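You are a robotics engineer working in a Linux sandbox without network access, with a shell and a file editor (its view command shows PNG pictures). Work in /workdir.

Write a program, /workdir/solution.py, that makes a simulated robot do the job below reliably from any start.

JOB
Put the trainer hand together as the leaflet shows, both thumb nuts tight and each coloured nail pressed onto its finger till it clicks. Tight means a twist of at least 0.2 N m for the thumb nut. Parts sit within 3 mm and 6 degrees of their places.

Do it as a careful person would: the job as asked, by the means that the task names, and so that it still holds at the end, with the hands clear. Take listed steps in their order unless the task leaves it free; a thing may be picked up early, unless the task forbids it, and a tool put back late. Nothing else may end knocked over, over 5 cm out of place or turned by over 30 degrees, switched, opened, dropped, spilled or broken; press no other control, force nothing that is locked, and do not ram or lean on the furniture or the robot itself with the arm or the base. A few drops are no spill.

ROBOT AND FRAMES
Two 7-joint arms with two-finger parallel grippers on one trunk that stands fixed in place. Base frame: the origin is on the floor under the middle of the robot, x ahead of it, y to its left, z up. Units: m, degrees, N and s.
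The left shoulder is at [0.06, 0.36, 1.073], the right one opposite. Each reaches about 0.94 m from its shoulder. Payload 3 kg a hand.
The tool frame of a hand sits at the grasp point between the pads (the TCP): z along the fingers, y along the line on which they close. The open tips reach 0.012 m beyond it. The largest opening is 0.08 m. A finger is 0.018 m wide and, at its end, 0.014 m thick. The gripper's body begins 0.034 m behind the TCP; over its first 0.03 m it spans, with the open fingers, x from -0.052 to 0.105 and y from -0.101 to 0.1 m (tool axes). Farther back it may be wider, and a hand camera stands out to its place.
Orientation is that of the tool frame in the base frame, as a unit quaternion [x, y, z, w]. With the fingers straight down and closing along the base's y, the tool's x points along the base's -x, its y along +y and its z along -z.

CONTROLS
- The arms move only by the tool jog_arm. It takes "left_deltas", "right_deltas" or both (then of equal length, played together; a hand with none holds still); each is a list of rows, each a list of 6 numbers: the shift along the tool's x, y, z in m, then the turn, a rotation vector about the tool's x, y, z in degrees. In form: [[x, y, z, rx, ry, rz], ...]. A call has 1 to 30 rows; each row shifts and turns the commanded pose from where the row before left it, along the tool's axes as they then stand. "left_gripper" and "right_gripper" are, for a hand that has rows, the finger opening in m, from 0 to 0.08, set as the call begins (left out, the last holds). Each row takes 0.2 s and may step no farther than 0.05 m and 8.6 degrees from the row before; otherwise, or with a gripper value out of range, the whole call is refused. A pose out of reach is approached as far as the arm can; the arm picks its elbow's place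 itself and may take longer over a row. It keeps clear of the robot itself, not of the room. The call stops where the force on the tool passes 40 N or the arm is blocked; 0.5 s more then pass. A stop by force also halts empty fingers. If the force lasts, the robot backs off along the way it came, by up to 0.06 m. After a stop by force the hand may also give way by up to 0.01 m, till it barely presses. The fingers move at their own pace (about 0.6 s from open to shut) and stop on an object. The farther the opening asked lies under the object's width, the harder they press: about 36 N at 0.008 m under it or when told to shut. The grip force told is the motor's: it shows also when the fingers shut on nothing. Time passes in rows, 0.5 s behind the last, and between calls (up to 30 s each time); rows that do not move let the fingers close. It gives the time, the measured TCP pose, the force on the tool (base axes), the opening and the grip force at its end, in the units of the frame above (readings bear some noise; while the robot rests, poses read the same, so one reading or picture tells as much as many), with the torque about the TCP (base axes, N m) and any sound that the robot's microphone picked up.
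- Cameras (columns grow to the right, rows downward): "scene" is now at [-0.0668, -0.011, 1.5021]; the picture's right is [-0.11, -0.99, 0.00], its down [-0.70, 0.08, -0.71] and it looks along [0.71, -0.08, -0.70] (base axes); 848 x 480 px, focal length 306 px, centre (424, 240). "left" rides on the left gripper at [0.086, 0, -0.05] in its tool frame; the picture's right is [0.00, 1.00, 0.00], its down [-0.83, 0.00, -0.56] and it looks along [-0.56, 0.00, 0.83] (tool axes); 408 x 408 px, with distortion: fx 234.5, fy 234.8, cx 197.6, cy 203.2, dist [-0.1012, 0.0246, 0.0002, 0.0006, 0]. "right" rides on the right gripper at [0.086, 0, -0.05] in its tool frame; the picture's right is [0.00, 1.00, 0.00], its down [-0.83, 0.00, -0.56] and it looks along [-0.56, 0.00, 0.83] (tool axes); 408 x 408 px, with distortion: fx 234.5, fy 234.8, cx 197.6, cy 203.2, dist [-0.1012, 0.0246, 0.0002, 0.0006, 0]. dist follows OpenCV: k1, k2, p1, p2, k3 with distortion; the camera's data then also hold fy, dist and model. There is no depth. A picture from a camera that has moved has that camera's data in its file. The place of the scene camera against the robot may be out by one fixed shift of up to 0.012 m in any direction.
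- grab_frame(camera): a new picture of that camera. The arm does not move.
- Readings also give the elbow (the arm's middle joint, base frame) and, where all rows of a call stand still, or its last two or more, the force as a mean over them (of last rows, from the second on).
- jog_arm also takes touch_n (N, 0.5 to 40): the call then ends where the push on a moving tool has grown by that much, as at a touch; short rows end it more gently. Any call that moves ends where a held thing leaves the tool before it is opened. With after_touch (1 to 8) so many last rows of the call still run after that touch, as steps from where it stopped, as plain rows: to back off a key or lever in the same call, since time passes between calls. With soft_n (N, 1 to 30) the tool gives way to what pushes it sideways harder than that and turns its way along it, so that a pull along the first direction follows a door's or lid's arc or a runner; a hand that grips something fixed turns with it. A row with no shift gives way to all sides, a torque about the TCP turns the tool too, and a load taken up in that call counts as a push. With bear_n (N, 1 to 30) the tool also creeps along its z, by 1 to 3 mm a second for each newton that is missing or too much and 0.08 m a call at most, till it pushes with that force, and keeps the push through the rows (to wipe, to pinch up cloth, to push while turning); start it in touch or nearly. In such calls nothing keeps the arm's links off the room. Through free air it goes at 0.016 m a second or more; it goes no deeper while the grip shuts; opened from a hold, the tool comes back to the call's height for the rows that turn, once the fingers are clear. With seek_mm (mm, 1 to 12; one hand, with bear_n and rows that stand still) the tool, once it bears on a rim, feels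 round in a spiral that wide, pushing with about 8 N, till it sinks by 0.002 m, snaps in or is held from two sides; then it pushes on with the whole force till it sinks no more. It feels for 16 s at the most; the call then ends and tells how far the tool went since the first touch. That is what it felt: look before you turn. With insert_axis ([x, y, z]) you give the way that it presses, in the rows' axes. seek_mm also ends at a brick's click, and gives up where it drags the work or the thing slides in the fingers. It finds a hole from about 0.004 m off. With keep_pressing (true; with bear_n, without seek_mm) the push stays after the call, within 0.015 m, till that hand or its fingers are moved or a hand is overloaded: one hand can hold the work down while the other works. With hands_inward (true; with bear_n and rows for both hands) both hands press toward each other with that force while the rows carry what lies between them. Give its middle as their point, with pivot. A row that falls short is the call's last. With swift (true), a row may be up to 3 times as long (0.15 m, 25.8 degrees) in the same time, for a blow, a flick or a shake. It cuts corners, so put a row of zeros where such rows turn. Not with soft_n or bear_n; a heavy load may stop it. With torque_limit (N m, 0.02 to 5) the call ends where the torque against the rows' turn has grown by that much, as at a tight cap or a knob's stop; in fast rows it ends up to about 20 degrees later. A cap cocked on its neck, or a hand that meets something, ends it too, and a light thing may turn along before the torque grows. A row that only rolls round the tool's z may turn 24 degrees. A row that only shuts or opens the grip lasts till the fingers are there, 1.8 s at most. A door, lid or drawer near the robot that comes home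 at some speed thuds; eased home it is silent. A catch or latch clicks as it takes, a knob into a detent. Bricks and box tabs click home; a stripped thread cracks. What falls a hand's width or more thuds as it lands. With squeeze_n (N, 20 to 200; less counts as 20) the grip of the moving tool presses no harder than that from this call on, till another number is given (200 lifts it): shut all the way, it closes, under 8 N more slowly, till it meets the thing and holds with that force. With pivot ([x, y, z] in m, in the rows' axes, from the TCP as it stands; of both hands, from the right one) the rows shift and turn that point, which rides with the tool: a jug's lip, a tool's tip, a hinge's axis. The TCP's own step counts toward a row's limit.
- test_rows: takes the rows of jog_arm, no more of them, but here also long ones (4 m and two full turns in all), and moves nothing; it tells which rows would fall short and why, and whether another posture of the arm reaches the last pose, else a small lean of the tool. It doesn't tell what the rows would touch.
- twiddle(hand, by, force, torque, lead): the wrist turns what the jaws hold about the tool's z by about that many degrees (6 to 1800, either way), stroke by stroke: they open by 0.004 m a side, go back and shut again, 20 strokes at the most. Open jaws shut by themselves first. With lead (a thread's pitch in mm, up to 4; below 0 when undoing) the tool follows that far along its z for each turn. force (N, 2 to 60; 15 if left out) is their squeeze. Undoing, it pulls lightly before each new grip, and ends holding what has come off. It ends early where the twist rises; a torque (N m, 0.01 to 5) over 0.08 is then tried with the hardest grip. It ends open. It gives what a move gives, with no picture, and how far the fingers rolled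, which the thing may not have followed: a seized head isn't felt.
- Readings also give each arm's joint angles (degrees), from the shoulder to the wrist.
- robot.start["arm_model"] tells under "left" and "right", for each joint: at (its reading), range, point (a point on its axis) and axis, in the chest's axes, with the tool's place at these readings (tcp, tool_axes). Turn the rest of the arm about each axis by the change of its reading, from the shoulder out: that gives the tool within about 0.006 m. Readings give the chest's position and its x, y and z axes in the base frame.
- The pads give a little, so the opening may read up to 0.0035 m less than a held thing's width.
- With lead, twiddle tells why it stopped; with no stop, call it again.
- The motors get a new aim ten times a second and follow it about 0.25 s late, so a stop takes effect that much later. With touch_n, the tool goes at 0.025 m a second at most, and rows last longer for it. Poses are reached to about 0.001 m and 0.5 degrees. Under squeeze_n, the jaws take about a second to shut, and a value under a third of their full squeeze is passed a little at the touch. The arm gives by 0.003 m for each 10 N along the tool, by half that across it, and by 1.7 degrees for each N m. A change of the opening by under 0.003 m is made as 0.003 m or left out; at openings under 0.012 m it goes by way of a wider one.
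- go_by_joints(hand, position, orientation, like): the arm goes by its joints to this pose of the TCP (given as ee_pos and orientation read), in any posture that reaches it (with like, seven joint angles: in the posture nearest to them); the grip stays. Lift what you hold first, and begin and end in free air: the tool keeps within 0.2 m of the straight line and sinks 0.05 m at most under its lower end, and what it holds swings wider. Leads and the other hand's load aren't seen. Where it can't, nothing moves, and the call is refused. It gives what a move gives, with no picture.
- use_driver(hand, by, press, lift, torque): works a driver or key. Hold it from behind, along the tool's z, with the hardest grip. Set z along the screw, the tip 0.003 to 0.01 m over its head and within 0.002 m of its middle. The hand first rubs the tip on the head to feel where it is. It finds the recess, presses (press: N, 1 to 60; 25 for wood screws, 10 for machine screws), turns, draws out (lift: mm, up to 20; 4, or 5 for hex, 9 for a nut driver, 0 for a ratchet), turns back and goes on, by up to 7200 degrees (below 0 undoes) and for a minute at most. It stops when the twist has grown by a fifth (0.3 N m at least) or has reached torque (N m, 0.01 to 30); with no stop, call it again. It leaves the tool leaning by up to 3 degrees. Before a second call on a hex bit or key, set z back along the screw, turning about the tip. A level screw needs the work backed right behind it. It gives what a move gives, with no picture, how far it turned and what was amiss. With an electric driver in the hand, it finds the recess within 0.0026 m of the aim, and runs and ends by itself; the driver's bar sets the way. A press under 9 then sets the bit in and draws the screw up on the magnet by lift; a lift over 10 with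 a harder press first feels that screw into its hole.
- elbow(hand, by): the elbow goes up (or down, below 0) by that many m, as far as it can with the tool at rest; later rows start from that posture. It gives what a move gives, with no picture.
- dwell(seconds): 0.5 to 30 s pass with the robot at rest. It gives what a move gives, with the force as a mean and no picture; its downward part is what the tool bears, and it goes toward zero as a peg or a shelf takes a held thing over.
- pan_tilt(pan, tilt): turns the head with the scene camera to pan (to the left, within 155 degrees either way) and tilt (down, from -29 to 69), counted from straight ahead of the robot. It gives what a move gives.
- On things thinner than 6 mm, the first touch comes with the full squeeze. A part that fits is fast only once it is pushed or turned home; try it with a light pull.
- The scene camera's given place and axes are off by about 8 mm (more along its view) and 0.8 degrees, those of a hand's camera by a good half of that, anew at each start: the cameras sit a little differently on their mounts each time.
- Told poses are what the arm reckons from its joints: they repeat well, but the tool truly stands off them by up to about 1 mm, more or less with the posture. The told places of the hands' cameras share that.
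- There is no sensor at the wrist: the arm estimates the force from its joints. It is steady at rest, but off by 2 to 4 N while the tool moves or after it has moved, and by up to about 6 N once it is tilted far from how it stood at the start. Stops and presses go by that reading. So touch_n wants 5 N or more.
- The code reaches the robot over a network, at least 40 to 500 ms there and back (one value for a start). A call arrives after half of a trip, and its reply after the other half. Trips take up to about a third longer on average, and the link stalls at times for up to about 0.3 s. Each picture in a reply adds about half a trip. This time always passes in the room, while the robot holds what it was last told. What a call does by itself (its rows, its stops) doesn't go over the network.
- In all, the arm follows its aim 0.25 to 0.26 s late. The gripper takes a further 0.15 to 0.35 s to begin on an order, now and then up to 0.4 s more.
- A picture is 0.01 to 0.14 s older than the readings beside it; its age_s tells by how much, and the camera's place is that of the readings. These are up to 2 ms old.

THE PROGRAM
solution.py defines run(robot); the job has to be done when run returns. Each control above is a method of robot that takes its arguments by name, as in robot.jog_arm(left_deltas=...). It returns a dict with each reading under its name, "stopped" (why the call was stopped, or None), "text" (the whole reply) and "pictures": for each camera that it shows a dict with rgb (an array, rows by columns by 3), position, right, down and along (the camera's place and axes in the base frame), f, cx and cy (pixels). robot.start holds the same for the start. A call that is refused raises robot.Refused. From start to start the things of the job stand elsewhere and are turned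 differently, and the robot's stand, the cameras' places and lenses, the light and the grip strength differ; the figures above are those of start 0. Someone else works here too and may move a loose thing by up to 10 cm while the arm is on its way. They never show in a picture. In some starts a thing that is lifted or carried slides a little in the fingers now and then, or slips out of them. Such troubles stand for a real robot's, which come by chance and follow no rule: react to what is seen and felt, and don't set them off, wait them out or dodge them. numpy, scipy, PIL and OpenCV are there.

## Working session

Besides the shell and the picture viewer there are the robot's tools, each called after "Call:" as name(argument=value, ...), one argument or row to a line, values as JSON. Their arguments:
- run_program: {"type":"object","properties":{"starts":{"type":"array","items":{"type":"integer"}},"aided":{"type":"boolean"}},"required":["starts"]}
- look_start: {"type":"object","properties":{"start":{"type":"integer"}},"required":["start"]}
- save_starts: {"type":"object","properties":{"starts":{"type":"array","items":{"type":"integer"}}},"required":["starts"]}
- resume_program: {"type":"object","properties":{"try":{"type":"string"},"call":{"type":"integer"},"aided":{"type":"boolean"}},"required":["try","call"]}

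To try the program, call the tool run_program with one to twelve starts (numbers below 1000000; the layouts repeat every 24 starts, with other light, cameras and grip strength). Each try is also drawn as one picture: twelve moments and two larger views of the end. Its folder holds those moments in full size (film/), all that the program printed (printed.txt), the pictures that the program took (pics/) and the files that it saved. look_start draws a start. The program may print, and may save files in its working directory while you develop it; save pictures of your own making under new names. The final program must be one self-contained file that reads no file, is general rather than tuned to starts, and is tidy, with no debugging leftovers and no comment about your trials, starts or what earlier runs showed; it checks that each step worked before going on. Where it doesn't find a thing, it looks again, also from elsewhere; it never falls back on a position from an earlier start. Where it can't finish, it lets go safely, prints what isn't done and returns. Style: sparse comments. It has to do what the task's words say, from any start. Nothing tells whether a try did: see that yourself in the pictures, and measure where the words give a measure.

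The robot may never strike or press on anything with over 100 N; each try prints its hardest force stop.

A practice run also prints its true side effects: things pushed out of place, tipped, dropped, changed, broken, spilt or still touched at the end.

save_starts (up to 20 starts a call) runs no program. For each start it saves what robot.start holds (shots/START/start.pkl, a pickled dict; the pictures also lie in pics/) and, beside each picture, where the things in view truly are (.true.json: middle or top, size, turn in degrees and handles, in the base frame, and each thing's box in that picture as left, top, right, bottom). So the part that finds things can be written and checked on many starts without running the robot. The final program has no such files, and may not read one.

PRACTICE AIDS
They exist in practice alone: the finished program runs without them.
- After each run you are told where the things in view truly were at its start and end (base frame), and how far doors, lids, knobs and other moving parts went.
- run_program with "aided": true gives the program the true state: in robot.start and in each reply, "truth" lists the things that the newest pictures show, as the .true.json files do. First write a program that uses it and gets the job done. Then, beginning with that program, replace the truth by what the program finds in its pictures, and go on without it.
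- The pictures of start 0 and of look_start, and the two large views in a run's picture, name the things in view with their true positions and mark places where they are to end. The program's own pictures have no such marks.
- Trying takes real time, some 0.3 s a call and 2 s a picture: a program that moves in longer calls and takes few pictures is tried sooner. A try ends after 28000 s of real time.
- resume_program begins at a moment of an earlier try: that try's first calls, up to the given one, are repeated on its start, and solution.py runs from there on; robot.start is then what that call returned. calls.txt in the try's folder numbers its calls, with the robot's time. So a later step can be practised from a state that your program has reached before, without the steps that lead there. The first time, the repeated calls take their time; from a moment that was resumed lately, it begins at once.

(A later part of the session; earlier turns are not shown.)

```bash
cd /workdir && cat src/60_moves.py src/12_parts.py src/10_shapes.py
```

```text
# ---------------------------------------------------------------- moving and looking

OVERVIEW = [((0.75, 0.06), 0.36, 0), ((0.78, 0.33), 0.30, 45), ((0.76, 0.30), 0.33, 0), ((0.78, 0.30), 0.30, -60)]
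FURTHER = [((0.66, 0.12), 0.25, 60), ((0.84, 0.10), 0.25, -45), ((0.66, 0.42), 0.25, -30), ((0.84, 0.45), 0.25, 30)]


@functools.lru_cache(maxsize=None)
def envelope(shape):
    return lattice(*np.c_[shape.corners.min(0), shape.corners.max(0)].ravel() / MM, 7)


def backed_off(T, distance):
    """A tool pose moved upward within the planes of its pads."""
    return pose(distance * unit(Z - T[2, 1] * T[:3, 1])) @ T


class Workplace:
    """The two arms over the table. gauge is the one whose camera measured the base last."""

    def __init__(self, robot):
        self.arms = [Arm(robot, 'left'), Arm(robot, 'right')]
        self.scene = Scene()
        self.active, self.gauge = self.arms[1], None

    def other(self, arm):
        return self.arms[arm is self.arms[0]]

    def nearest(self, point):
        return min(self.arms, key=lambda arm: np.linalg.norm(arm.shoulder - point) - 0.04 * (arm is self.active))

    def relief(self, *without):
        return Relief(self.scene.things(*without), [(part.shape, part.T) for part in without if part.T is not None])

    def travel(self, arm, goal, opening=None, alone=True):
        """Goes to a pose in free air, up and over whatever is in the way."""
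        if alone:
            self.park(self.other(arm))
            self.active = arm
        relief, path = self.relief(), np.array([arm.aim] + arm.between(arm.aim, goal, 0.008, 2.5))
        room = np.min([relief.tool_room(path, gap, 6) for gap in np.linspace(arm.gap, arm.gap if opening is None else opening, 3)], 0)
        if arm.load:
            room = np.minimum(room, relief.room(path @ inv(arm.load.G), envelope(arm.load.part.shape), 6))
        lack = np.clip(apart(arm.aim, goal)[0] / 4, 0.008, 0.022) - room
        height = (path[:, 2, 3] + lack).max() if lack.max() > 0 else 0
        step = 0.03 if arm.load else 0.045
        if height > arm.aim[2, 3] + MM:
            arm.fly(raised(arm.aim, height - arm.aim[2, 3]), step=step)
        over = [raised(goal, height - goal[2, 3])] if height > goal[2, 3] + MM else []
        arm.fly(*over, goal, step=step, opening=opening)

    def park(self, arm):
        if apart(arm.aim, arm.home)[0] > 0.02:
            self.travel(arm, arm.home, alone=False)

    def shoot(self, arm, target, distance, sideways=0, yaw=None):
        """A list of one view of the target, or of none where the arm has no place to look from."""
        relief, yaw = self.relief(), heading(target - arm.shoulder) if yaw is None else yaw
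        for far, tilt in sorted(itertools.product((1, 1.2, 1.45, 1.8), (0, 8, 16, 24, 32)), key=lambda p: p[0] + p[1] / 60):
            T = arm.facing(leaned(arm, target, tilt, yaw), target, distance * far, sideways)
            if arm.reaches(T, 0.004) and relief.tool_room(T[None], 0.08, 6)[0] > 0.012:
                self.travel(arm, T, 0.08)
                return [arm.look()]
        return []

    def shoot_pair(self, arm, target, distance, yaw=None):
        first = 16 if put(inv(arm.aim), target)[1] > 0 else -16
        return self.shoot(arm, target, distance, first, yaw) + self.shoot(arm, target, distance, -first, yaw)

    def sweep(self, arm, stations):
        return [view for (x, y), distance, yaw in stations
                for view in self.shoot(arm, np.array([x, y * arm.sign, TABLE + 0.01]), distance, yaw=yaw * arm.sign)]

    def base_middle(self):
        return put(self.scene.base, np.array([-15, -55, 30]) * MM)

    def track_base(self, views):
        """Refines the base's pose; tells whether it is still about where it was."""
        scene = self.scene
        fit = scene.fit_base(views, sigmas((4, 4, 0.2), (0.03, 0.03, 2)), scene.loose())
        if fit.score < 0.42 or fit.count < 80:
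            return False
        scene.base = levelled(fit.T, TABLE)
        self.gauge = next(arm for arm in self.arms if arm.eye is views[0].eye)
        return True

    def check_base(self, arm):
        views = self.shoot_pair(arm, self.base_middle(), 0.18)
        if self.track_base(views):
            return
        for stations in (OVERVIEW[:1], FURTHER[:2]):
            views += self.sweep(arm, stations)
            if self.scene.find_base(views) and self.track_base(self.shoot_pair(arm, self.base_middle(), 0.18)):
                return
        raise Trouble('the base is not to be seen')

    def calibrate(self, views):
        """Finds how the camera sits on its hand, from views of the base all round."""
        fit = Fit([(BASE, ALONE)], self.scene.base, views, sigmas((20, 20, 0.3), (0.1, 0.1, 10)), (14, 10, 7) + CLOSE, mounts=True)
        if fit.score > 0.45:
            self.scene.base = fit.T
        else:
            views[0].eye.mount = np.eye(4)
        return fit.score > 0.45

    def get_to_know(self, arm):
        """Calibrates an arm's camera; gives the views for that, and those of its half of the table."""
        wide = self.sweep(arm, OVERVIEW[:1])
        arm.eye.white = white_of(wide[0])
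        wide[0].refresh()
        for more in ([], FURTHER[:1], FURTHER[1:2]):
            wide += self.sweep(arm, more)
            if self.scene.find_base(wide):
                close = [view for yaw, distance in ((-130, 0.22), (-65, 0.2), (0, 0.17), (55, 0.2))
                         for view in self.shoot(arm, self.base_middle(), distance, yaw=yaw * arm.sign)]
                if self.calibrate(wide[-1:] + close):
                    return wide[-1:] + close, wide + self.sweep(arm, OVERVIEW[1:])
                wide = []
        raise Trouble('the base was not found')

    def feel_table(self, arm):
        """Touches free, flat ground to learn how far off the arm's heights are."""
        places = flat_places(self.scene, self.relief(), PROBE)
        spot = min(places[places[:, 2, 3] < TABLE + MM, :3, 3], key=lambda p: np.hypot(p[0] - 0.68, p[1] - 0.2 * arm.sign))
        touching = pose(spot + 0.0124 * Z) @ DOWN
        self.travel(arm, raised(touching, 0.012), 0)
        if arm.go(raised(touching, -0.008), step=0.002, touch_n=6):
            shift = pose((0, 0, touching[2, 3] - arm.at[2, 3]))
            if abs(shift[2, 3]) < 0.005:
                arm.eye.datum, arm.aim = shift @ arm.eye.datum, shift @ arm.aim
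        arm.fly(raised(arm.aim, 0.04))

    def survey(self):
        scene = self.scene
        rounds = {arm: self.get_to_know(arm) for arm in self.arms}
        views = [view for _, wide in rounds.values() for view in wide]
        for view in views:
            view.refresh()
        scene.edge = front_edge(views)
        if scene.edge is None:
            scene.edge = np.array([0, put(scene.base, BASE.corners)[:, 0].min() - 0.03])
        scene.find_parts(views, scene.parts)
        scene.find_boards(views)
        for arm in self.arms[::-1]:
            self.feel_table(arm)
            self.calibrate(rounds[arm][0])

    def inspect(self, part, arm=None):
        """Measures a part closely where it is thought to be; tells whether it is there."""
        scene, centre, shape = self.scene, part.centre, part.shape
        on_base = np.linalg.norm(centre - put(scene.base @ part.seat, shape.centre)) < 0.012
        arm = arm or (self.active if on_base else self.nearest(centre))
        views = self.shoot_pair(arm, centre, 0.11 + 0.9 * shape.radius)
        if on_base and views and not self.track_base(views):
            known = scene.base
            self.check_base(arm)
            if apart(known, scene.base)[0] > 0.005:
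                part.T = scene.base @ inv(known) @ part.T
                return self.inspect(part, arm)
        expected, part.last, part.T = part.T, centre, None
        if not views:
            return False
        others = scene.around(centre, shape)
        fit = judge(shape, expected, views, others, CLOSE)
        if not on_base or fit.score < 0.6:
            rival = examine(shape, centre, heading(expected[:3, 0]), views, others, (9, 6) + CLOSE[1:])
            rival = examine(shape, put(rival.T, shape.centre), heading(rival.T[:3, 0]), views, others, CLOSE[1:])
            fit = max(fit, rival, key=lambda fit: fit.merit)
        if fit.score < 0.5 or fit.area < 60:
            return False
        owner = part
        for kin in scene.parts:
            if kin.family == part.family and kin.shape is not shape and not kin.mounted and not on_base:
                rival = judge(kin.shape, fit.T @ pose(owner.shape.centre - kin.shape.centre), views, others, CLOSE)
                if rival.merit > fit.merit + 0.03:
                    owner, fit = kin, rival
        if owner is not part:
            part.T = owner.T
        owner.T = fit.T
        return owner is part

    def locate(self, part):
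        """Finds a part: where it was, around there, on the whole table, and from further places."""
        scene = self.scene
        for _ in range(2):
            if part.T is not None and self.inspect(part):
                return
        views = []
        for scope in ('near', OVERVIEW, FURTHER):
            if scope != 'near':
                views += [view for arm in sorted(self.arms, key=lambda arm: arm is not self.active) for view in self.sweep(arm, scope)]
                scene.find_base(views)
                scene.find_boards(views)
                self.gauge = None
            elif part.last is not None:
                views += self.shoot_pair(self.nearest(part.last), np.r_[part.last[:2], TABLE + 0.02], 0.25)
            if views:
                scene.find_parts(views, [p for p in scene.parts if p.T is None and not p.mounted or p is part])
                if part.T is not None and self.inspect(part):
                    return
        raise Lost(f'the {part.name} is nowhere to be seen')


# ---------------------------------------------------------------- the kit
# Frames: base and plates at the front stud with y toward the wrist, fingers at the eye and nails at the socket
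# with x toward the tip; z = 0 is the underside.

STUD_GAP = 56
STUD_TOPS = (69, 74)
CUSHION_Z, PALM_Z, FINGER_Z, BACK_Z, BACK_TOP = 14, 23.7, 33.8, 45, 55.5
PIN_TOP, PEG_FROM_TIP, BED_Z, CUFF_DEPTH, THREAD = 43.2, 14.2, 10.4, 16.35, 6.5

# The leaflet: pin, heading, length, half width and nail of each finger.
DIGITS = {'thumb': ((-45.6, 3.6), -151, 68, 10.2, 'purple'),
          'little finger': ((33, -32), -69, 66, 8.75, 'blue'),
          'middle finger': ((-11, -32), -97, 96, 8.75, 'teal'),
          'index finger': ((-33, -32), -111, 82, 8.75, 'red'),
          'ring finger': ((11, -32), -83, 82, 8.75, 'yellow')}
ANY_SIDE = (0, 90, 180, -90)


def rod(x, y, radius, z0, z1):
    return prism(circle(radius, (x, y), 12), z0, z1)


def base_shape():
    cradles = []
    for pin, angle, length, half, _ in DIGITS.values():
        T, w = pose((*pin, 0)) @ turn(Z, angle) @ pose((length - 18, 0, 0)), half + 3.55
        walls = [(-w, w, 33.7), (-w, 2.35 - w, 40.5), (w - 2.35, w, 40.5)]
        cradles += [put(T, box(-4.6, 4.6, y0, y1, CUSHION_Z, top)) for y0, y1, top in walls]
    studs = [rod(0, y, 2.9, CUSHION_Z, top) for y, top in zip((0, STUD_GAP), STUD_TOPS)]
    return Shape('cradle', cradles, extras=[box(-112, 88, -142, 78, 0, CUSHION_Z)] + studs, rests=(0,))


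def board_shape(rails, stands=()):
    extras = [box(-122, 122, y - 2.5, y + 2.5, 8, 15) for y in rails] + [box(x - 4, x + 4, -88, -70, 8, 20) for x in stands]
    return Shape('board', [box(-134, 134, -114.5, 114.5, 0, 8)], extras=extras, rests=(0,))


def plate(height, bevel):
    return [prism(oblong(-26.1, 26.1, 10, 74), 0, height, 7.8, bevel),
            prism([(-26.1, 38), (-54.3, 5), (-38, -39.7), (39.8, -39.7), (43, -2.2), (26.1, 38)], 0, height, 7.8, bevel)]


def stud_holes(height):
    return [(0, y, z, 3.45, facing) for y in (0, STUD_GAP) for z, facing in ((height, 1), (0, -1))]


def wrist_pinches(z):
    return [(0, y, z, X, 52.2, cost) for y, cost in ((47, 3), (52, 0), (57, 0), (62, 0.6), (68, 4))]


def palm_shape():
    block = [prism(oblong(-25.3, 25.3, 10, 73), 8, 21.2, 3, 1.5),
             prism([(-25.3, 36), (-31.4, 10), (-31.4, -19), (39.1, -19), (39.1, -5), (25.3, 36)], 8, 21.2, 3, 1.5)]
    pins = [rod(*d[0], 2.5, 10, 19.5) for d in DIGITS.values()]
    return Shape('skin', plate(10.2, 2.4) + block, stud_holes(21.2), pins, wrist_pinches(7.5))


def finger_shape(length, half):
    bed = np.vstack([prism(oblong(20, length - 3.5, -half, half), 0, BED_Z, 4.5, 4.4),
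                     prism(oblong(20, length, 3.5 - half, half - 3.5), 2.4, BED_Z, 2.6, 2.5)])
    pieces = [prism(circle(7.5), 0, 10.5), box(0, 16, -5.1, 5.1, 0, 10.5), bed,
              prism(oblong(11.7, length - 22, -half, half), -0.2, 14.1, 4.5, 4.4)]
    peg, middle = length - PEG_FROM_TIP, length / 2 - 2
    holes = [(0, 0, 10.5, 3.2, 1), (0, 0, 0, 3.2, -1), (peg, 0, 11.6, 2.1, 1)]
    stations = [(x, abs(x - middle) / 12) for x in middle + np.arange(-28, 29, 7) if 17 < x < length - 14]
    thick = [(x, cost) for x, cost in stations if x < length - 26]
    pinches = [(x, 0, 7.5, Y, 2 * half, cost) for x, cost in stations] + [(x, 0, 9.6, Y, 2 * half, cost + 3) for x, cost in thick]
    rough = [(x, 0, 7, Z, 14.3, cost) for x, cost in thick]
    rough += [(x, 0, 7, turn(X, angle)[:3, 1], 1.64 * half + 4.8, cost + 4) for x, cost in thick[::2] for angle in (35, -35)]
    rough += [(*put(turn(Z, angle), (-3.5, 0, 6.5)), turn(Z, angle)[:3, 1], 15, 5) for angle in (0, 20, -20)]
    return Shape('skin', pieces, holes, [rod(peg, 0, 1.75, BED_Z, 12.8)], pinches, rough, ANY_SIDE)


def cuff_shape():
    pieces = [box(-29.8, 29.8, -14, 14, 16.35, 20.75), box(-29.8, -27.3, -14, 14, 0, 20.75), box(27.3, 29.8, -14, 14, 0, 20.75)]
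    pinches = [(0, 0, 12, X, 59.6, 0), (0, 0, 18.55, Y, 28, 3)]
    return Shape('pink', pieces, [(0, 0, 20.75, 3.6, 1), (0, 0, 16.35, 3.6, -1)], (), pinches, (), ANY_SIDE, (0, 180))


def nut_shape():
    pinches = [(0, 0, 9, turn(Z, angle)[:3, 0], 25.2, 0) for angle in range(0, 180, 15)]
    holes = [(0, 0, 13.5, 3, 1), (0, 0, 13.5, -12.7, 1), (0, 0, 0, 3, -1), (0, 0, 3.8, -12.7, -1)]
    return Shape('brass', [prism(circle(12.85, n=32), 3.8, 13.5)], holes, [rod(0, 0, 7, 0, 3.8)], pinches,
                 [(0, 0, 7, Z, 14, 1)], (0, 90, 180), range(0, 360, 30))


def nail_shape(colour):
    stations = [(-10.3, 2.8, 3.1), (-9.5, 4.7, 3.5), (-7, 6.9, 4.6), (-2, 7.5, 5.2), (6, 7.6, 5.5),
                (12, 6.9, 5.4), (16, 5.4, 4.4), (18.4, 3.4, 3.8), (20, 0.9, 3.4)]
    section = [(0.83, 0), (1, 0.3), (1, 0.65), (0.88, 0.85), (0.27, 1)]
    corners = [(x, side * half * y, top * z) for x, half, top in stations for y, z in section for side in (1, -1)]
    pinches = [(-8, 0, 1.8, Y, 15, 6), (2, 0, 1.8, Y, 15.2, 0), (12.5, 0, 1.8, Y, 15.2, 6)]
    rough = [(4, 0, 2.75, Z, 5.5, 0), (4.85, 0, 1.8, X, 30.3, 6)]
    return Shape(colour, [corners], [(0, 0, 0, 1.8, -1)], (), pinches, rough, ANY_SIDE)


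BASE = base_shape()
BOARDS = [board_shape((12.5, 83)), board_shape((12, 43.5), range(-100, 101, 50))]
CUSHION = Shape('plum', [prism(oblong(-28, 28, -36.3, 73.7), 0, 9.2, 5.7, 3.4)], stud_holes(9.2),
                pinches=[(0, y, 4.6, X, 56, abs(y - 24) / 20) for y in (-20, 0, 20, 24, 28, 32, 36, 56)])
CRADLE = Shape('cradle', [box(-4.6, 4.6, -12.3, 12.3, CUSHION_Z, 40)], pinches=[(0, 0, 25, X, 9.2, 0)])
PROBE = Shape(None, [box(-12, 12, -18, 18, 0, 10)])
PALM = palm_shape()
BACK = Shape('skin', plate(10.05, 3.9), stud_holes(10.05), pinches=wrist_pinches(5))
CUFF = cuff_shape()
NUT = nut_shape()
FINGERS = {(length, half): finger_shape(length, half) for _, _, length, half, _ in DIGITS.values()}
NAILS = {d[4]: nail_shape(d[4]) for d in DIGITS.values()}

# ---------------------------------------------------------------- shapes (unions of convex pieces, sizes in mm)

def circle(r, at=(0, 0), n=24):
    a = np.arange(n) * 2 * np.pi / n
    return np.c_[at[0] + r * np.cos(a), at[1] + r * np.sin(a)]


def oblong(x0, x1, y0, y1):
    return np.array([[x0, y0], [x1, y0], [x1, y1], [x0, y1]], float)


def prism(outline, z0, z1, corner=0.0, bevel=0.0):
    """A convex counter-clockwise outline, extruded, with rounded corners and bevelled edges."""
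    outline = np.asarray(outline, float)
    rings = []
    steps = [(bevel, 0), (0.3 * bevel, 0.3 * bevel), (0, bevel)] if bevel else [(0, 0)]
    for inset, rise in steps:
        ring = outline
        if corner:
            ring = []
            for a, b, c in zip(np.roll(outline, 1, 0), outline, np.roll(outline, -1, 0)):
                m, n = (unit(np.array([e[1], -e[0]])) for e in (b - a, c - b))
                centre = b - corner * (m + n) / (1 + m @ n)
                ring += [centre + (corner - inset) * unit(m + (n - m) * t) for t in np.linspace(0, 1, 5)]
        rings += [np.c_[ring, np.full(len(ring), z)] for z in (z0 + rise, z1 - rise)]
    return np.vstack(rings)


def box(x0, x1, y0, y1, z0, z1):
    return prism(oblong(x0, x1, y0, y1), z0, z1)


class Solid:
    """A convex piece, as corners and as half-spaces."""

    def __init__(self, corners):
        self.corners = np.asarray(corners) * MM
        planes = np.unique(ConvexHull(self.corners).equations.round(6), axis=0)
        self.normals, self.offsets = planes[:, :3], -planes[:, 3]
        self.centre = (self.corners.min(0) + self.corners.max(0)) / 2
        self.radius = np.linalg.norm(self.corners - self.centre, axis=1).max()

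    def pierce(self, origins, directions, grown=0.0):
        """Where rays enter and leave; they miss where the first lies behind the second."""
        room = self.offsets + grown - origins @ self.normals.T
        rate = np.atleast_2d(directions) @ self.normals.T
        rate = np.where(np.abs(rate) < 1e-9, 1e-9, rate)
        t = room / rate
        return np.where(rate < 0, t, -np.inf).max(1), np.where(rate > 0, t, np.inf).min(1)


class Shape:
    """pieces show the part's colour, extras don't.

    holes are (x, y, z, radius, facing), with a negative radius for the rim of a coloured face. pinches are
    (x, y, z, closing direction, width, cost); rough ones only serve to move the part. rests are the turns
    about x in which it can lie, spins those about z that leave it the same.
    """

    def __init__(self, colour, pieces, holes=(), extras=(), pinches=(), rough=(), rests=(0, 180), spins=(0,)):
        self.colour, self.pinches, self.rough, self.rests, self.spins = colour, list(pinches), list(rough), rests, spins
        self.pieces = [Solid(p) for p in pieces]
        self.extras = [Solid(p) for p in extras]
        self.solids = self.pieces + self.extras
        self.holes = [(np.array(h[:3]) * MM, h[3] * MM, h[4]) for h in holes]
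        self.points = np.vstack([p.corners for p in self.pieces])
        self.corners = np.vstack([p.corners for p in self.solids])
        self.centre = (self.points.min(0) + self.points.max(0)) / 2
        self.radius = np.linalg.norm(self.corners - self.centre, axis=1).max()
```

```bash
cd /workdir && cat src/20_vision.py src/30_search.py
```

```text
# ---------------------------------------------------------------- pictures

# Direction (degrees), tolerance, least and greatest strength of (log R/G, log B/G).
COLOURS = {
    'skin': (-41, 19, 0.15, 0.62), 'brass': (-76, 16, 0.28, 9), 'cradle': (41, 22, 0.12, 0.42),
    'plum': (29, 16, 0.30, 9), 'pink': (31, 16, 0.33, 9), 'board': (135, 50, 0.045, 0.35),
    'purple': (63, 15, 0.42, 9), 'blue': (115, 20, 0.40, 9), 'red': (8, 14, 0.50, 9),
    'teal': (178, 24, 0.35, 9), 'yellow': (-84, 13, 0.45, 9)}


def likeness(rgb, colour):
    angle, spread, least, most = COLOURS[colour]
    q = np.log(np.maximum(rgb, 0) + 5)
    u, v = q[..., 0] - q[..., 1], q[..., 2] - q[..., 1]
    strength = np.hypot(u, v)
    off = np.abs(wrap(np.degrees(np.arctan2(v, u)) - angle))
    terms = [(spread - off) / (0.6 * spread), (strength - least) / (0.6 * least), (most - strength) / (0.3 * most)]
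    return np.clip(0.5 + np.min(terms, 0), 0, 1)


def tint(rgb, colour):
    if colour == 'board':
        return -rgb.mean(-1) / 2
    a = np.radians(COLOURS[colour][0])
    return np.cos(a) * (rgb[..., 0] - rgb[..., 1]) + np.sin(a) * (rgb[..., 2] - rgb[..., 1])


def sample(image, uv):
    uv = np.asarray(uv, np.float32)
    flat = uv.reshape(-1, uv.shape[-2], 2)
    out = cv2.remap(image, flat, None, cv2.INTER_LINEAR, borderMode=cv2.BORDER_REPLICATE)
    return out.reshape(uv.shape[:-1] + image.shape[2:])


def jaws(gap):
    """Convex pieces of the two gripper fingers in the tool frame."""
    g = gap / MM / 2
    parts = [box(-9.5, 9.5, g, g + 15, -5, 12.5),
             np.vstack([box(-10, 10, g + 8, g + 16, -5, -5), box(-11, 11, g + 17, g + 26, -22, -22)]),
             box(-11, 11, g + 11, g + 27, -40, -21)]
    return [p * MM * (1, side, 1) for p in parts for side in (1, -1)]


def camera_pose(picture):
    axes = np.stack([picture[k] for k in ('right', 'down', 'along')], 1)
    return pose(picture['position'], Rotation.from_matrix(axes).as_matrix())


class Eye:
    """What has been learnt about one hand and its camera."""

    def __init__(self, on_tool):
        self.on_tool = on_tool
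        self.mount, self.datum = np.eye(4), np.eye(4)
        self.white = np.ones(3, np.float32)


class View:
    def __init__(self, eye, picture, gap):
        self.eye, self.gap, self.raw = eye, gap, picture['rgb']
        self.told = camera_pose(picture)
        self.focal = np.array([picture['f'], picture.get('fy', picture['f'])])
        self.middle = np.array([picture['cx'], picture['cy']])
        self.dist = np.array(picture.get('dist', np.zeros(5)), float)
        self.size = np.array(self.raw.shape[1::-1])
        self.refresh()

    def refresh(self):
        self.rgb = self.raw.astype(np.float32) / self.eye.white
        self.maps = {}
        hidden = np.zeros(self.raw.shape[:2], np.uint8)
        body = box(-25, 22, -100, 100, -50, -35) * MM
        to_camera = inv(self.eye.on_tool @ self.eye.mount)
        for piece in jaws(self.gap) + [body]:
            cv2.fillPoly(hidden, [self.polygon(put(to_camera, piece))], 1)
        hidden = cv2.dilate(hidden, np.ones((5, 5), np.uint8))
        hidden[:3], hidden[-3:], hidden[:, :3], hidden[:, -3:] = 1, 1, 1, 1
        self.open = 1 - hidden.astype(np.float32)

    @property
    def camera(self):
        return self.eye.datum @ self.told @ self.eye.mount

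    def pixels(self, P):
        p = P[..., :2] / np.maximum(P[..., 2:], 1e-3)
        x, y = p[..., 0], p[..., 1]
        k1, k2, p1, p2, k3 = self.dist
        r = np.minimum(x * x + y * y, 3.0)
        bent = np.stack([x * k + 2 * p1 * x * y + p2 * (r + 2 * x * x),
                         y * k + p1 * (r + 2 * y * y) + 2 * p2 * x * y], -1)
        return np.clip(bent * self.focal + self.middle, -5000, 5000)

    def project(self, points):
        return self.pixels(put(inv(self.camera), points))

    def polygon(self, P, scale=1):
        ring = P[hull(P)]
        t = np.linspace(0, 1, 6, endpoint=False)[:, None]
        dense = ring[:, None] * (1 - t) + np.roll(ring, -1, 0)[:, None] * t
        return np.round(self.pixels(dense.reshape(-1, 3)) * scale).astype(np.int32)

    def on_plane(self, uv, z):
        K = np.array([[self.focal[0], 0, self.middle[0]], [0, self.focal[1], self.middle[1]], [0, 0, 1]])
        n = cv2.undistortPoints(np.asarray(uv, float).reshape(-1, 1, 2), K, self.dist).reshape(-1, 2)
        C = self.camera
        rays = np.c_[n, np.ones(len(n))] @ C[:3, :3].T
        return C[:3, 3] + rays * ((z - C[2, 3]) / np.minimum(rays[:, 2], -1e-3))[:, None]

    def shows(self, colour):
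        if colour not in self.maps:
            self.maps[colour] = likeness(cv2.GaussianBlur(self.rgb, (0, 0), 0.8), colour).astype(np.float32)
        return self.maps[colour]

    def plan(self, image, xs, ys, z):
        """The image as it falls on a level plane, and where that is in sight."""
        grid = np.stack(np.meshgrid(xs, ys, [z], indexing='ij'), -1)[:, :, 0]
        return sample(image, self.project(grid)), self.sees(grid)

    def sees(self, points):
        P = put(inv(self.camera), points)
        return (sample(self.open, self.pixels(P)) > 0.9) & (P[..., 2] > 0.02)

    def cover(self, things):
        mask = np.zeros(self.raw.shape[:2], np.uint8)
        for solids, T in things:
            M = inv(self.camera) @ T
            for solid in solids:
                P = put(M, solid.corners)
                if P[:, 2].min() > 0.02:
                    cv2.fillPoly(mask, [self.polygon(P, 8)], 1, shift=3)
        return mask


def hull(P):
    flat = (P[:, :2] / np.maximum(P[:, 2:], 1e-3)).astype(np.float32)
    return cv2.convexHull(flat, returnPoints=False)[:, 0]


def outline(view, shape, M, spacing=2.5):
    """Points of the shape on its silhouette and hole rims, with the direction along the edge."""
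    polygons, found = [], []
    for solid in shape.pieces:
        piece = solid.corners
        P = put(M, piece)
        if P[:, 2].min() < 0.004:
            continue
        order = hull(P)
        ring = piece[order]
        flat = P[order, :2] / P[order, 2:] * view.focal
        edge = np.roll(flat, -1, 0) - flat
        length = np.maximum(np.linalg.norm(edge, axis=1), 1e-9)
        start = np.r_[0, np.cumsum(length)]
        s = np.arange(0.5, start[-1], max(spacing, start[-1] / 400))
        i = np.searchsorted(start, s) - 1
        t = ((s - start[i]) / length[i])[:, None]
        along = np.roll(ring, -1, 0) - ring
        normal = np.c_[edge[:, 1], -edge[:, 0]] / length[:, None]
        polygons.append((normal, (normal * flat).sum(1)))
        found.append((ring[i] + t * along[i], along[i], flat[i] + t * edge[i] + 1.2 * normal[i]))
    points, tangents, rims = [np.zeros((0, 3))], [np.zeros((0, 3))], [np.zeros(0, bool)]
    for k, (p, along, outside) in enumerate(found):
        free = np.ones(len(p), bool)
        for j, (normal, offset) in enumerate(polygons):
            if j != k:
                free &= (outside @ normal.T - offset).max(1) > 0
        points.append(p[free])
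        tangents.append(along[free])
        rims.append(np.zeros(free.sum(), bool))
    lens = inv(M)[:3, 3]
    for centre, radius, facing in shape.holes:
        if facing * unit(lens - centre)[2] > 0.35 and put(M, centre)[2] > 0.02:
            ring = np.c_[circle(1, n=20), np.zeros(20)]
            points.append(centre + radius * ring)
            tangents.append(facing * np.cross(Z, ring))
            rims.append(np.ones(20, bool))
    return np.vstack(points), np.vstack(tangents), np.concatenate(rims)


def masked(P, rim, colour, others):
    """Which points (camera frame) lie behind other things, or before things of the same colour."""
    hidden = np.zeros(len(P), bool)
    depth = np.linalg.norm(P, axis=1)
    rays = P / depth[:, None]
    for shape, M in others:
        lens = inv(M)[:3, 3]
        for solid in shape.solids:
            centre = put(M, solid.centre)
            near = np.flatnonzero(~hidden & (centre @ centre - (rays @ centre) ** 2 < (solid.radius + 0.002) ** 2))
            if len(near):
                alike = shape.colour == colour and solid in shape.pieces
                enter, leave = solid.pierce(lens, rays[near] @ M[:3, :3], 1.2 * MM * alike)
                behind = enter < depth[near] - (5 if alike else 2) * MM
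                hidden[near] = (enter < leave) & (leave > 0) & (behind | (alike & ~rim[near]))
    return hidden


def edges(view, shape, M, reach, others):
    """Looks across the predicted outline for the real edge; M takes the shape into the camera frame."""
    points, tangents, rim = outline(view, shape, M)
    P = put(M, points)
    if not len(P):
        return None
    keep = (sample(view.open, view.pixels(P)) > 0.9) & (P[:, 2] > 0.02)
    keep[keep] = ~masked(P[keep], rim[keep], shape.colour, others)
    if not keep.any():
        return None
    points, tangents, rim, P = (a[keep] for a in (points, tangents, rim, P))
    uv, per_mm = view.pixels(P), view.focal[0] * MM / P[:, 2]
    tangents = tangents / np.maximum(np.linalg.norm(tangents, axis=1), 1e-12)[:, None]
    along = view.pixels(P + 1e-5 * tangents @ M[:3, :3].T) - uv
    normal = np.c_[along[:, 1], -along[:, 0]] / np.maximum(np.linalg.norm(along, axis=1), 1e-12)[:, None]
    span = np.clip(reach * per_mm, 2, 30)[:, None]
    s = np.arange(-np.ceil(span.max()) - 4, np.ceil(span.max()) + 4.01, 0.5)
    line = uv[:, None] + s[:, None] * normal[:, None]
    rgb = sample(view.rgb, line)
    like = ndimage.uniform_filter1d(sample(view.shows(shape.colour), line), 3, 1)
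    inner, outer = np.roll(like, 5, 1), np.roll(like, -5, 1)
    light = ndimage.uniform_filter1d(rgb.mean(2), 9, 1) + 15
    slope = -ndimage.gaussian_filter1d(tint(rgb, shape.colour), 1.6, 1, order=1)
    weight = inner * (1 - outer)
    if rim.any():
        slope[rim] = ndimage.gaussian_filter1d(tint(rgb[rim], shape.colour) + rgb[rim].mean(2) / 2, 1.4, 1, order=1) * -1
        weight[rim] = inner[rim] * (np.abs(s) <= np.maximum(2.5 * per_mm[rim, None], 2))
    peak = (slope >= np.roll(slope, 1, 1)) & (slope > np.roll(slope, -1, 1)) & (np.abs(s) <= span)
    peak &= (weight > 0.3) & (slope > np.where(rim, 0.03, 0.008)[:, None] * light)
    peak &= sample(view.open, line) > 0.9
    merit = peak * np.sqrt(np.abs(slope)) * weight / (1 + (s / (0.8 * span)) ** 2)
    k = np.clip(merit.argmax(1), 1, len(s) - 2)
    i = np.arange(len(k))
    a, b, c = slope[i, k - 1], slope[i, k], slope[i, k + 1]
    shift = s[k] + 0.25 * np.clip((a - c) / np.minimum(a - 2 * b + c, -1e-9), -1, 1)
    hit = merit[i, k] > 0
    return dict(count=len(hit), points=points[hit], normal=normal[hit], rim=rim[hit], span=span[hit, 0],
                grain=np.maximum(0.8, 0.4 * per_mm[hit]), target=(uv + shift[:, None] * normal)[hit])


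def misfit(view, M, seen):
    """Edge distances in pixels, and their derivatives by the shape's pose and by the camera's."""
    p, n = seen['points'], seen['normal']
    P = put(M, p)
    uv = view.pixels(P + 1e-6 * np.eye(4, 3)[:, None])
    g = ((uv[:3] - uv[3]) * n).sum(2).T / 1e-6
    local = g @ M[:3, :3]
    return ((uv[3] - seen['target']) * n).sum(1), np.c_[local, np.cross(p, local)], -np.c_[g, np.cross(P, g)]


class Fit:
    """The pose T of a rigid set of shapes, refined on the edges in some views.

    sigma ties it to the pose given, about the pivot. A held set is fitted in the tool frame; with mounts, the cameras are fitted too.
    score is the share of the outline in sight that was found, count the number of its points, holes the rims found.
    """

    def __init__(self, members, T, views, sigma, reaches, others=(), pivot=None, held=False, mounts=False):
        self.shape, prior = members[0][0], T
        C = pose(self.shape.centre if pivot is None else pivot)
        eyes = list({id(v.eye): v.eye for v in views}.values()) if mounts else []
        slack = np.zeros((len(views), 6))
        loose = sigmas(0.35, 0.07) * (1 if len(views) > 1 and not held else 0.01)
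        ties = 1 / np.concatenate([sigma] + [loose] * len(views) + [sigmas(7, 0.8)] * len(eyes)) ** 2

        def lens(k):
            eye = views[k].eye
            return inv(eye.on_tool @ eye.mount if held else views[k].camera @ exp(slack[k]))

        for reach in reaches:
            seen = []
            for k, view in enumerate(views):
                L = lens(k)
                around = [(s, (inv(view.camera) if held else L) @ P) for s, P in others]
                for i, (shape, offset) in enumerate(members):
                    rest = [(s, L @ T @ P) for j, (s, P) in enumerate(members) if j != i]
                    found = edges(view, shape, L @ T @ offset, reach, around + rest)
                    if found:
                        found['points'] = put(offset, found['points'])
                        seen.append((k, found))
            for width in (1.2, 0.7, 0.5):
                state = np.concatenate([log(inv(prior @ C) @ T @ C), slack.ravel()] + [log(e.mount) for e in eyes])
                H, g = np.diag(ties), ties * state
                for k, found in seen:
                    r, by_pose, by_camera = misfit(views[k], lens(k) @ T, found)
                    by_pose[:, 3:] -= np.cross(C[:3, 3], by_pose[:, :3])
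                    blocks = [0, 1 + k] + ([1 + len(views) + eyes.index(views[k].eye)] if mounts else [])
                    J = np.hstack([by_pose] + [by_camera] * (len(blocks) - 1) + [r[:, None]])
                    w = np.where(found['rim'], 1.2, 0.6) / (found['grain'] * (1 + (r / (width * found['span'])) ** 2)) ** 2
                    bleed = J.T @ (w * ~found['rim'])
                    N = J.T @ (J * w[:, None]) - np.outer(bleed, bleed) / (w @ ~found['rim'] + 1 / 0.3 ** 2)
                    index = (6 * np.array(blocks)[:, None] + np.arange(6)).ravel()
                    H[np.ix_(index, index)] += N[:-1, :-1]
                    g[index] += N[:-1, -1]
                d = -np.linalg.solve(H, g).reshape(-1, 6)
                T = T @ C @ exp(d[0]) @ inv(C)
                slack += d[1:1 + len(views)]
                for eye, change in zip(eyes, d[1 + len(views):]):
                    eye.mount = eye.mount @ exp(change)
        self.T, self.count = T, sum(found['count'] for _, found in seen)
        close = [np.exp(-0.5 * (misfit(views[k], lens(k) @ T, found)[0] / found['grain']) ** 2) for k, found in seen]
        self.score = sum(c.sum() for c in close) / max(self.count, 30)
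        self.holes = sum(c[found['rim']].sum() for c, (_, found) in zip(close, seen)) / 20 / len(views)


# ---------------------------------------------------------------- finding things

CELL = 2 * MM
XS, YS = np.arange(0.46, 0.98, CELL), np.arange(-0.68, 0.68, CELL)
ALONE = np.eye(4)
CLOSE = (5, 3.5, 2.5, 1.8, 1.3)  # mm within which edges are sought, round by round


def white_of(view):
    """The colour cast, taken from the commonest colour on the table top."""
    image, seen = view.plan(view.raw.astype(np.float32), np.arange(0.6, 0.9, 0.004), np.arange(-0.3, 0.3, 0.004), TABLE)
    q = np.log(image[seen] + 5)
    q -= q[:, 1:2]
    mode = np.median(q, 0)
    for radius in (0.15, 0.08, 0.05, 0.04):
        mode = np.median(q[np.linalg.norm(q - mode, axis=1) < radius], 0)
    return np.exp(mode).astype(np.float32)


def front_edge(views):
    """The table's near edge as a line x = a * y + b: where the grey top gives way to the floor."""
    points = []
    for view in views:
        image, seen = view.plan(view.rgb, XS, YS, TABLE)
        q = np.log(cv2.blur(image, (5, 1)) + 5)
        beyond = seen & (np.hypot(q[..., 0] - q[..., 1], q[..., 2] - q[..., 1]) > 0.22)
        top = ndimage.minimum_filter1d(seen & ~beyond, 9, 0, origin=-4)
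        rows, columns = np.nonzero(beyond[:-1] & top[1:] & (XS[:-1, None] < 0.66))
        points.append(np.c_[XS[rows + 1], YS[columns]])
    x, y = np.vstack(points).T
    lines = [(a, b) for a in np.arange(-0.16, 0.161, 0.01) for b in np.arange(0.47, 0.66, 0.002)]
    a, b = max(lines, key=lambda line: (np.abs(line[0] * y + line[1] - x) < 0.003).sum())
    near = np.abs(a * y + b - x) < 0.005
    return np.polyfit(y[near], x[near], 1) if near.sum() > 60 else None


def signs(view, colour, known):
    """1 where the view shows the colour, -1 where it doesn't, 0 where known things of that colour are."""
    taken = view.cover([(shape.pieces, T) for shape, T in known if shape.colour == colour])
    return (2 * view.shows(colour) - 1) * (1 - cv2.dilate(taken, np.ones((3, 3), np.uint8))) * view.open


def stamp(things, size):
    image = np.zeros((2 * size + 1, 2 * size + 1), np.uint8)
    for shape, T in things:
        for solid in shape.pieces:
            ring = np.round((put(T, solid.corners)[:, 1::-1] / CELL + size) * 8).astype(np.int32)
            cv2.fillConvexPoly(image, cv2.convexHull(ring), 1, shift=3)
    return image


def hunt(members, views, heights, known, count, where, yaws=range(0, 360, 10), margin=4):
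    """The likeliest level poses for a set of shapes, matched on plan views at some heights of its origin."""
    middle = members[0][0].centre * (1, 1, 0)
    size = int(max(np.abs(put(T, s.points) - middle).max() for s, T in members) * 1.42 / CELL) + margin + 1
    scores = np.zeros((len(heights), len(yaws), len(XS), len(YS)), np.float32)
    colours = {shape.colour for shape, _ in members}
    for colour in colours:
        alike = [(shape, T) for shape, T in members if shape.colour == colour]
        level = np.mean([put(T, shape.centre)[2] for shape, T in alike])
        maps, kernels = [signs(view, colour, known) for view in views], []
        for yaw in yaws:
            inside = stamp([(shape, turn(Z, yaw) @ pose(-middle) @ T) for shape, T in alike], size)
            ring = cv2.dilate(inside, np.ones((2 * margin + 1,) * 2, np.uint8)) - cv2.dilate(inside, np.ones((3, 3), np.uint8))
            kernels.append((inside / inside.sum() - 0.6 * ring / ring.sum()).astype(np.float32))
        for k, z in enumerate(heights):
            plans = [view.plan(image, XS, YS, z + level) for view, image in zip(views, maps)]
            shown = sum((1 + image) * seen for image, seen in plans) / np.maximum(2 * sum(seen for _, seen in plans), 2)
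            for j, kernel in enumerate(kernels):
                scores[k, j] += cv2.filter2D(shown.astype(np.float32), -1, kernel) / len(colours)
    scores *= where
    found = []
    for _ in range(count):
        k, j, row, column = np.unravel_index(scores.argmax(), scores.shape)
        if scores[k, j, row, column] < 0.08:
            break
        found.append(pose((XS[row], YS[column], heights[k])) @ turn(Z, yaws[j]) @ pose(-middle))
        similar = np.abs(wrap(2.0 * (np.array(yaws) - yaws[j]))) < 70
        scores[:, similar, max(row - 9, 0):row + 10, max(column - 9, 0):column + 10] = 0
    return found


def level_sigmas(T, mm, degrees, tilt):
    return sigmas(mm, tilt + (degrees - tilt) * np.abs(T[2, :3]))


def judge(shape, T, views, others, reaches):
    """A fit with a merit by which rival shapes and poses can be compared; area is the colour it explains, in mm2."""
    fit = Fit([(shape, ALONE)], T, views, level_sigmas(T, 10, 20, 12), reaches, others)
    fit.area = 0
    for view in views:
        pixel = put(inv(view.camera) @ fit.T, shape.centre)[2] / view.focal[0] / MM
        fit.area += (signs(view, shape.colour, others) * view.cover([(shape.pieces, fit.T)])).sum() * pixel ** 2 / len(views)
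    fit.merit = fit.score + 0.2 * fit.holes + 0.3 * np.log(max(fit.area, 1) / 100) + 0.04 * (fit.T[2, 2] > 0.7)
    return fit


def examine(shape, centre, yaw, views, others, reaches):
    """The best fit of a part near a place, over the ways in which it can lie."""
    poses = [pose(centre) @ turn(Z, yaw + flip) @ turn(X, rest) @ pose(-shape.centre)
             for rest in shape.rests for flip in ((0, 90, 180, 270) if shape is NUT else (0, 180))
             if not (flip and len(shape.spins) > 1 and rest % 180 == 0)]
    return max((judge(shape, T, views, others, reaches) for T in poses), key=lambda fit: fit.merit)


def nearest_views(views, point, count=3):
    views = [view for view in views if view.sees(point[None])[0]]
    return sorted(views, key=lambda view: np.linalg.norm(view.camera[:3, 3] - point))[:count]
```

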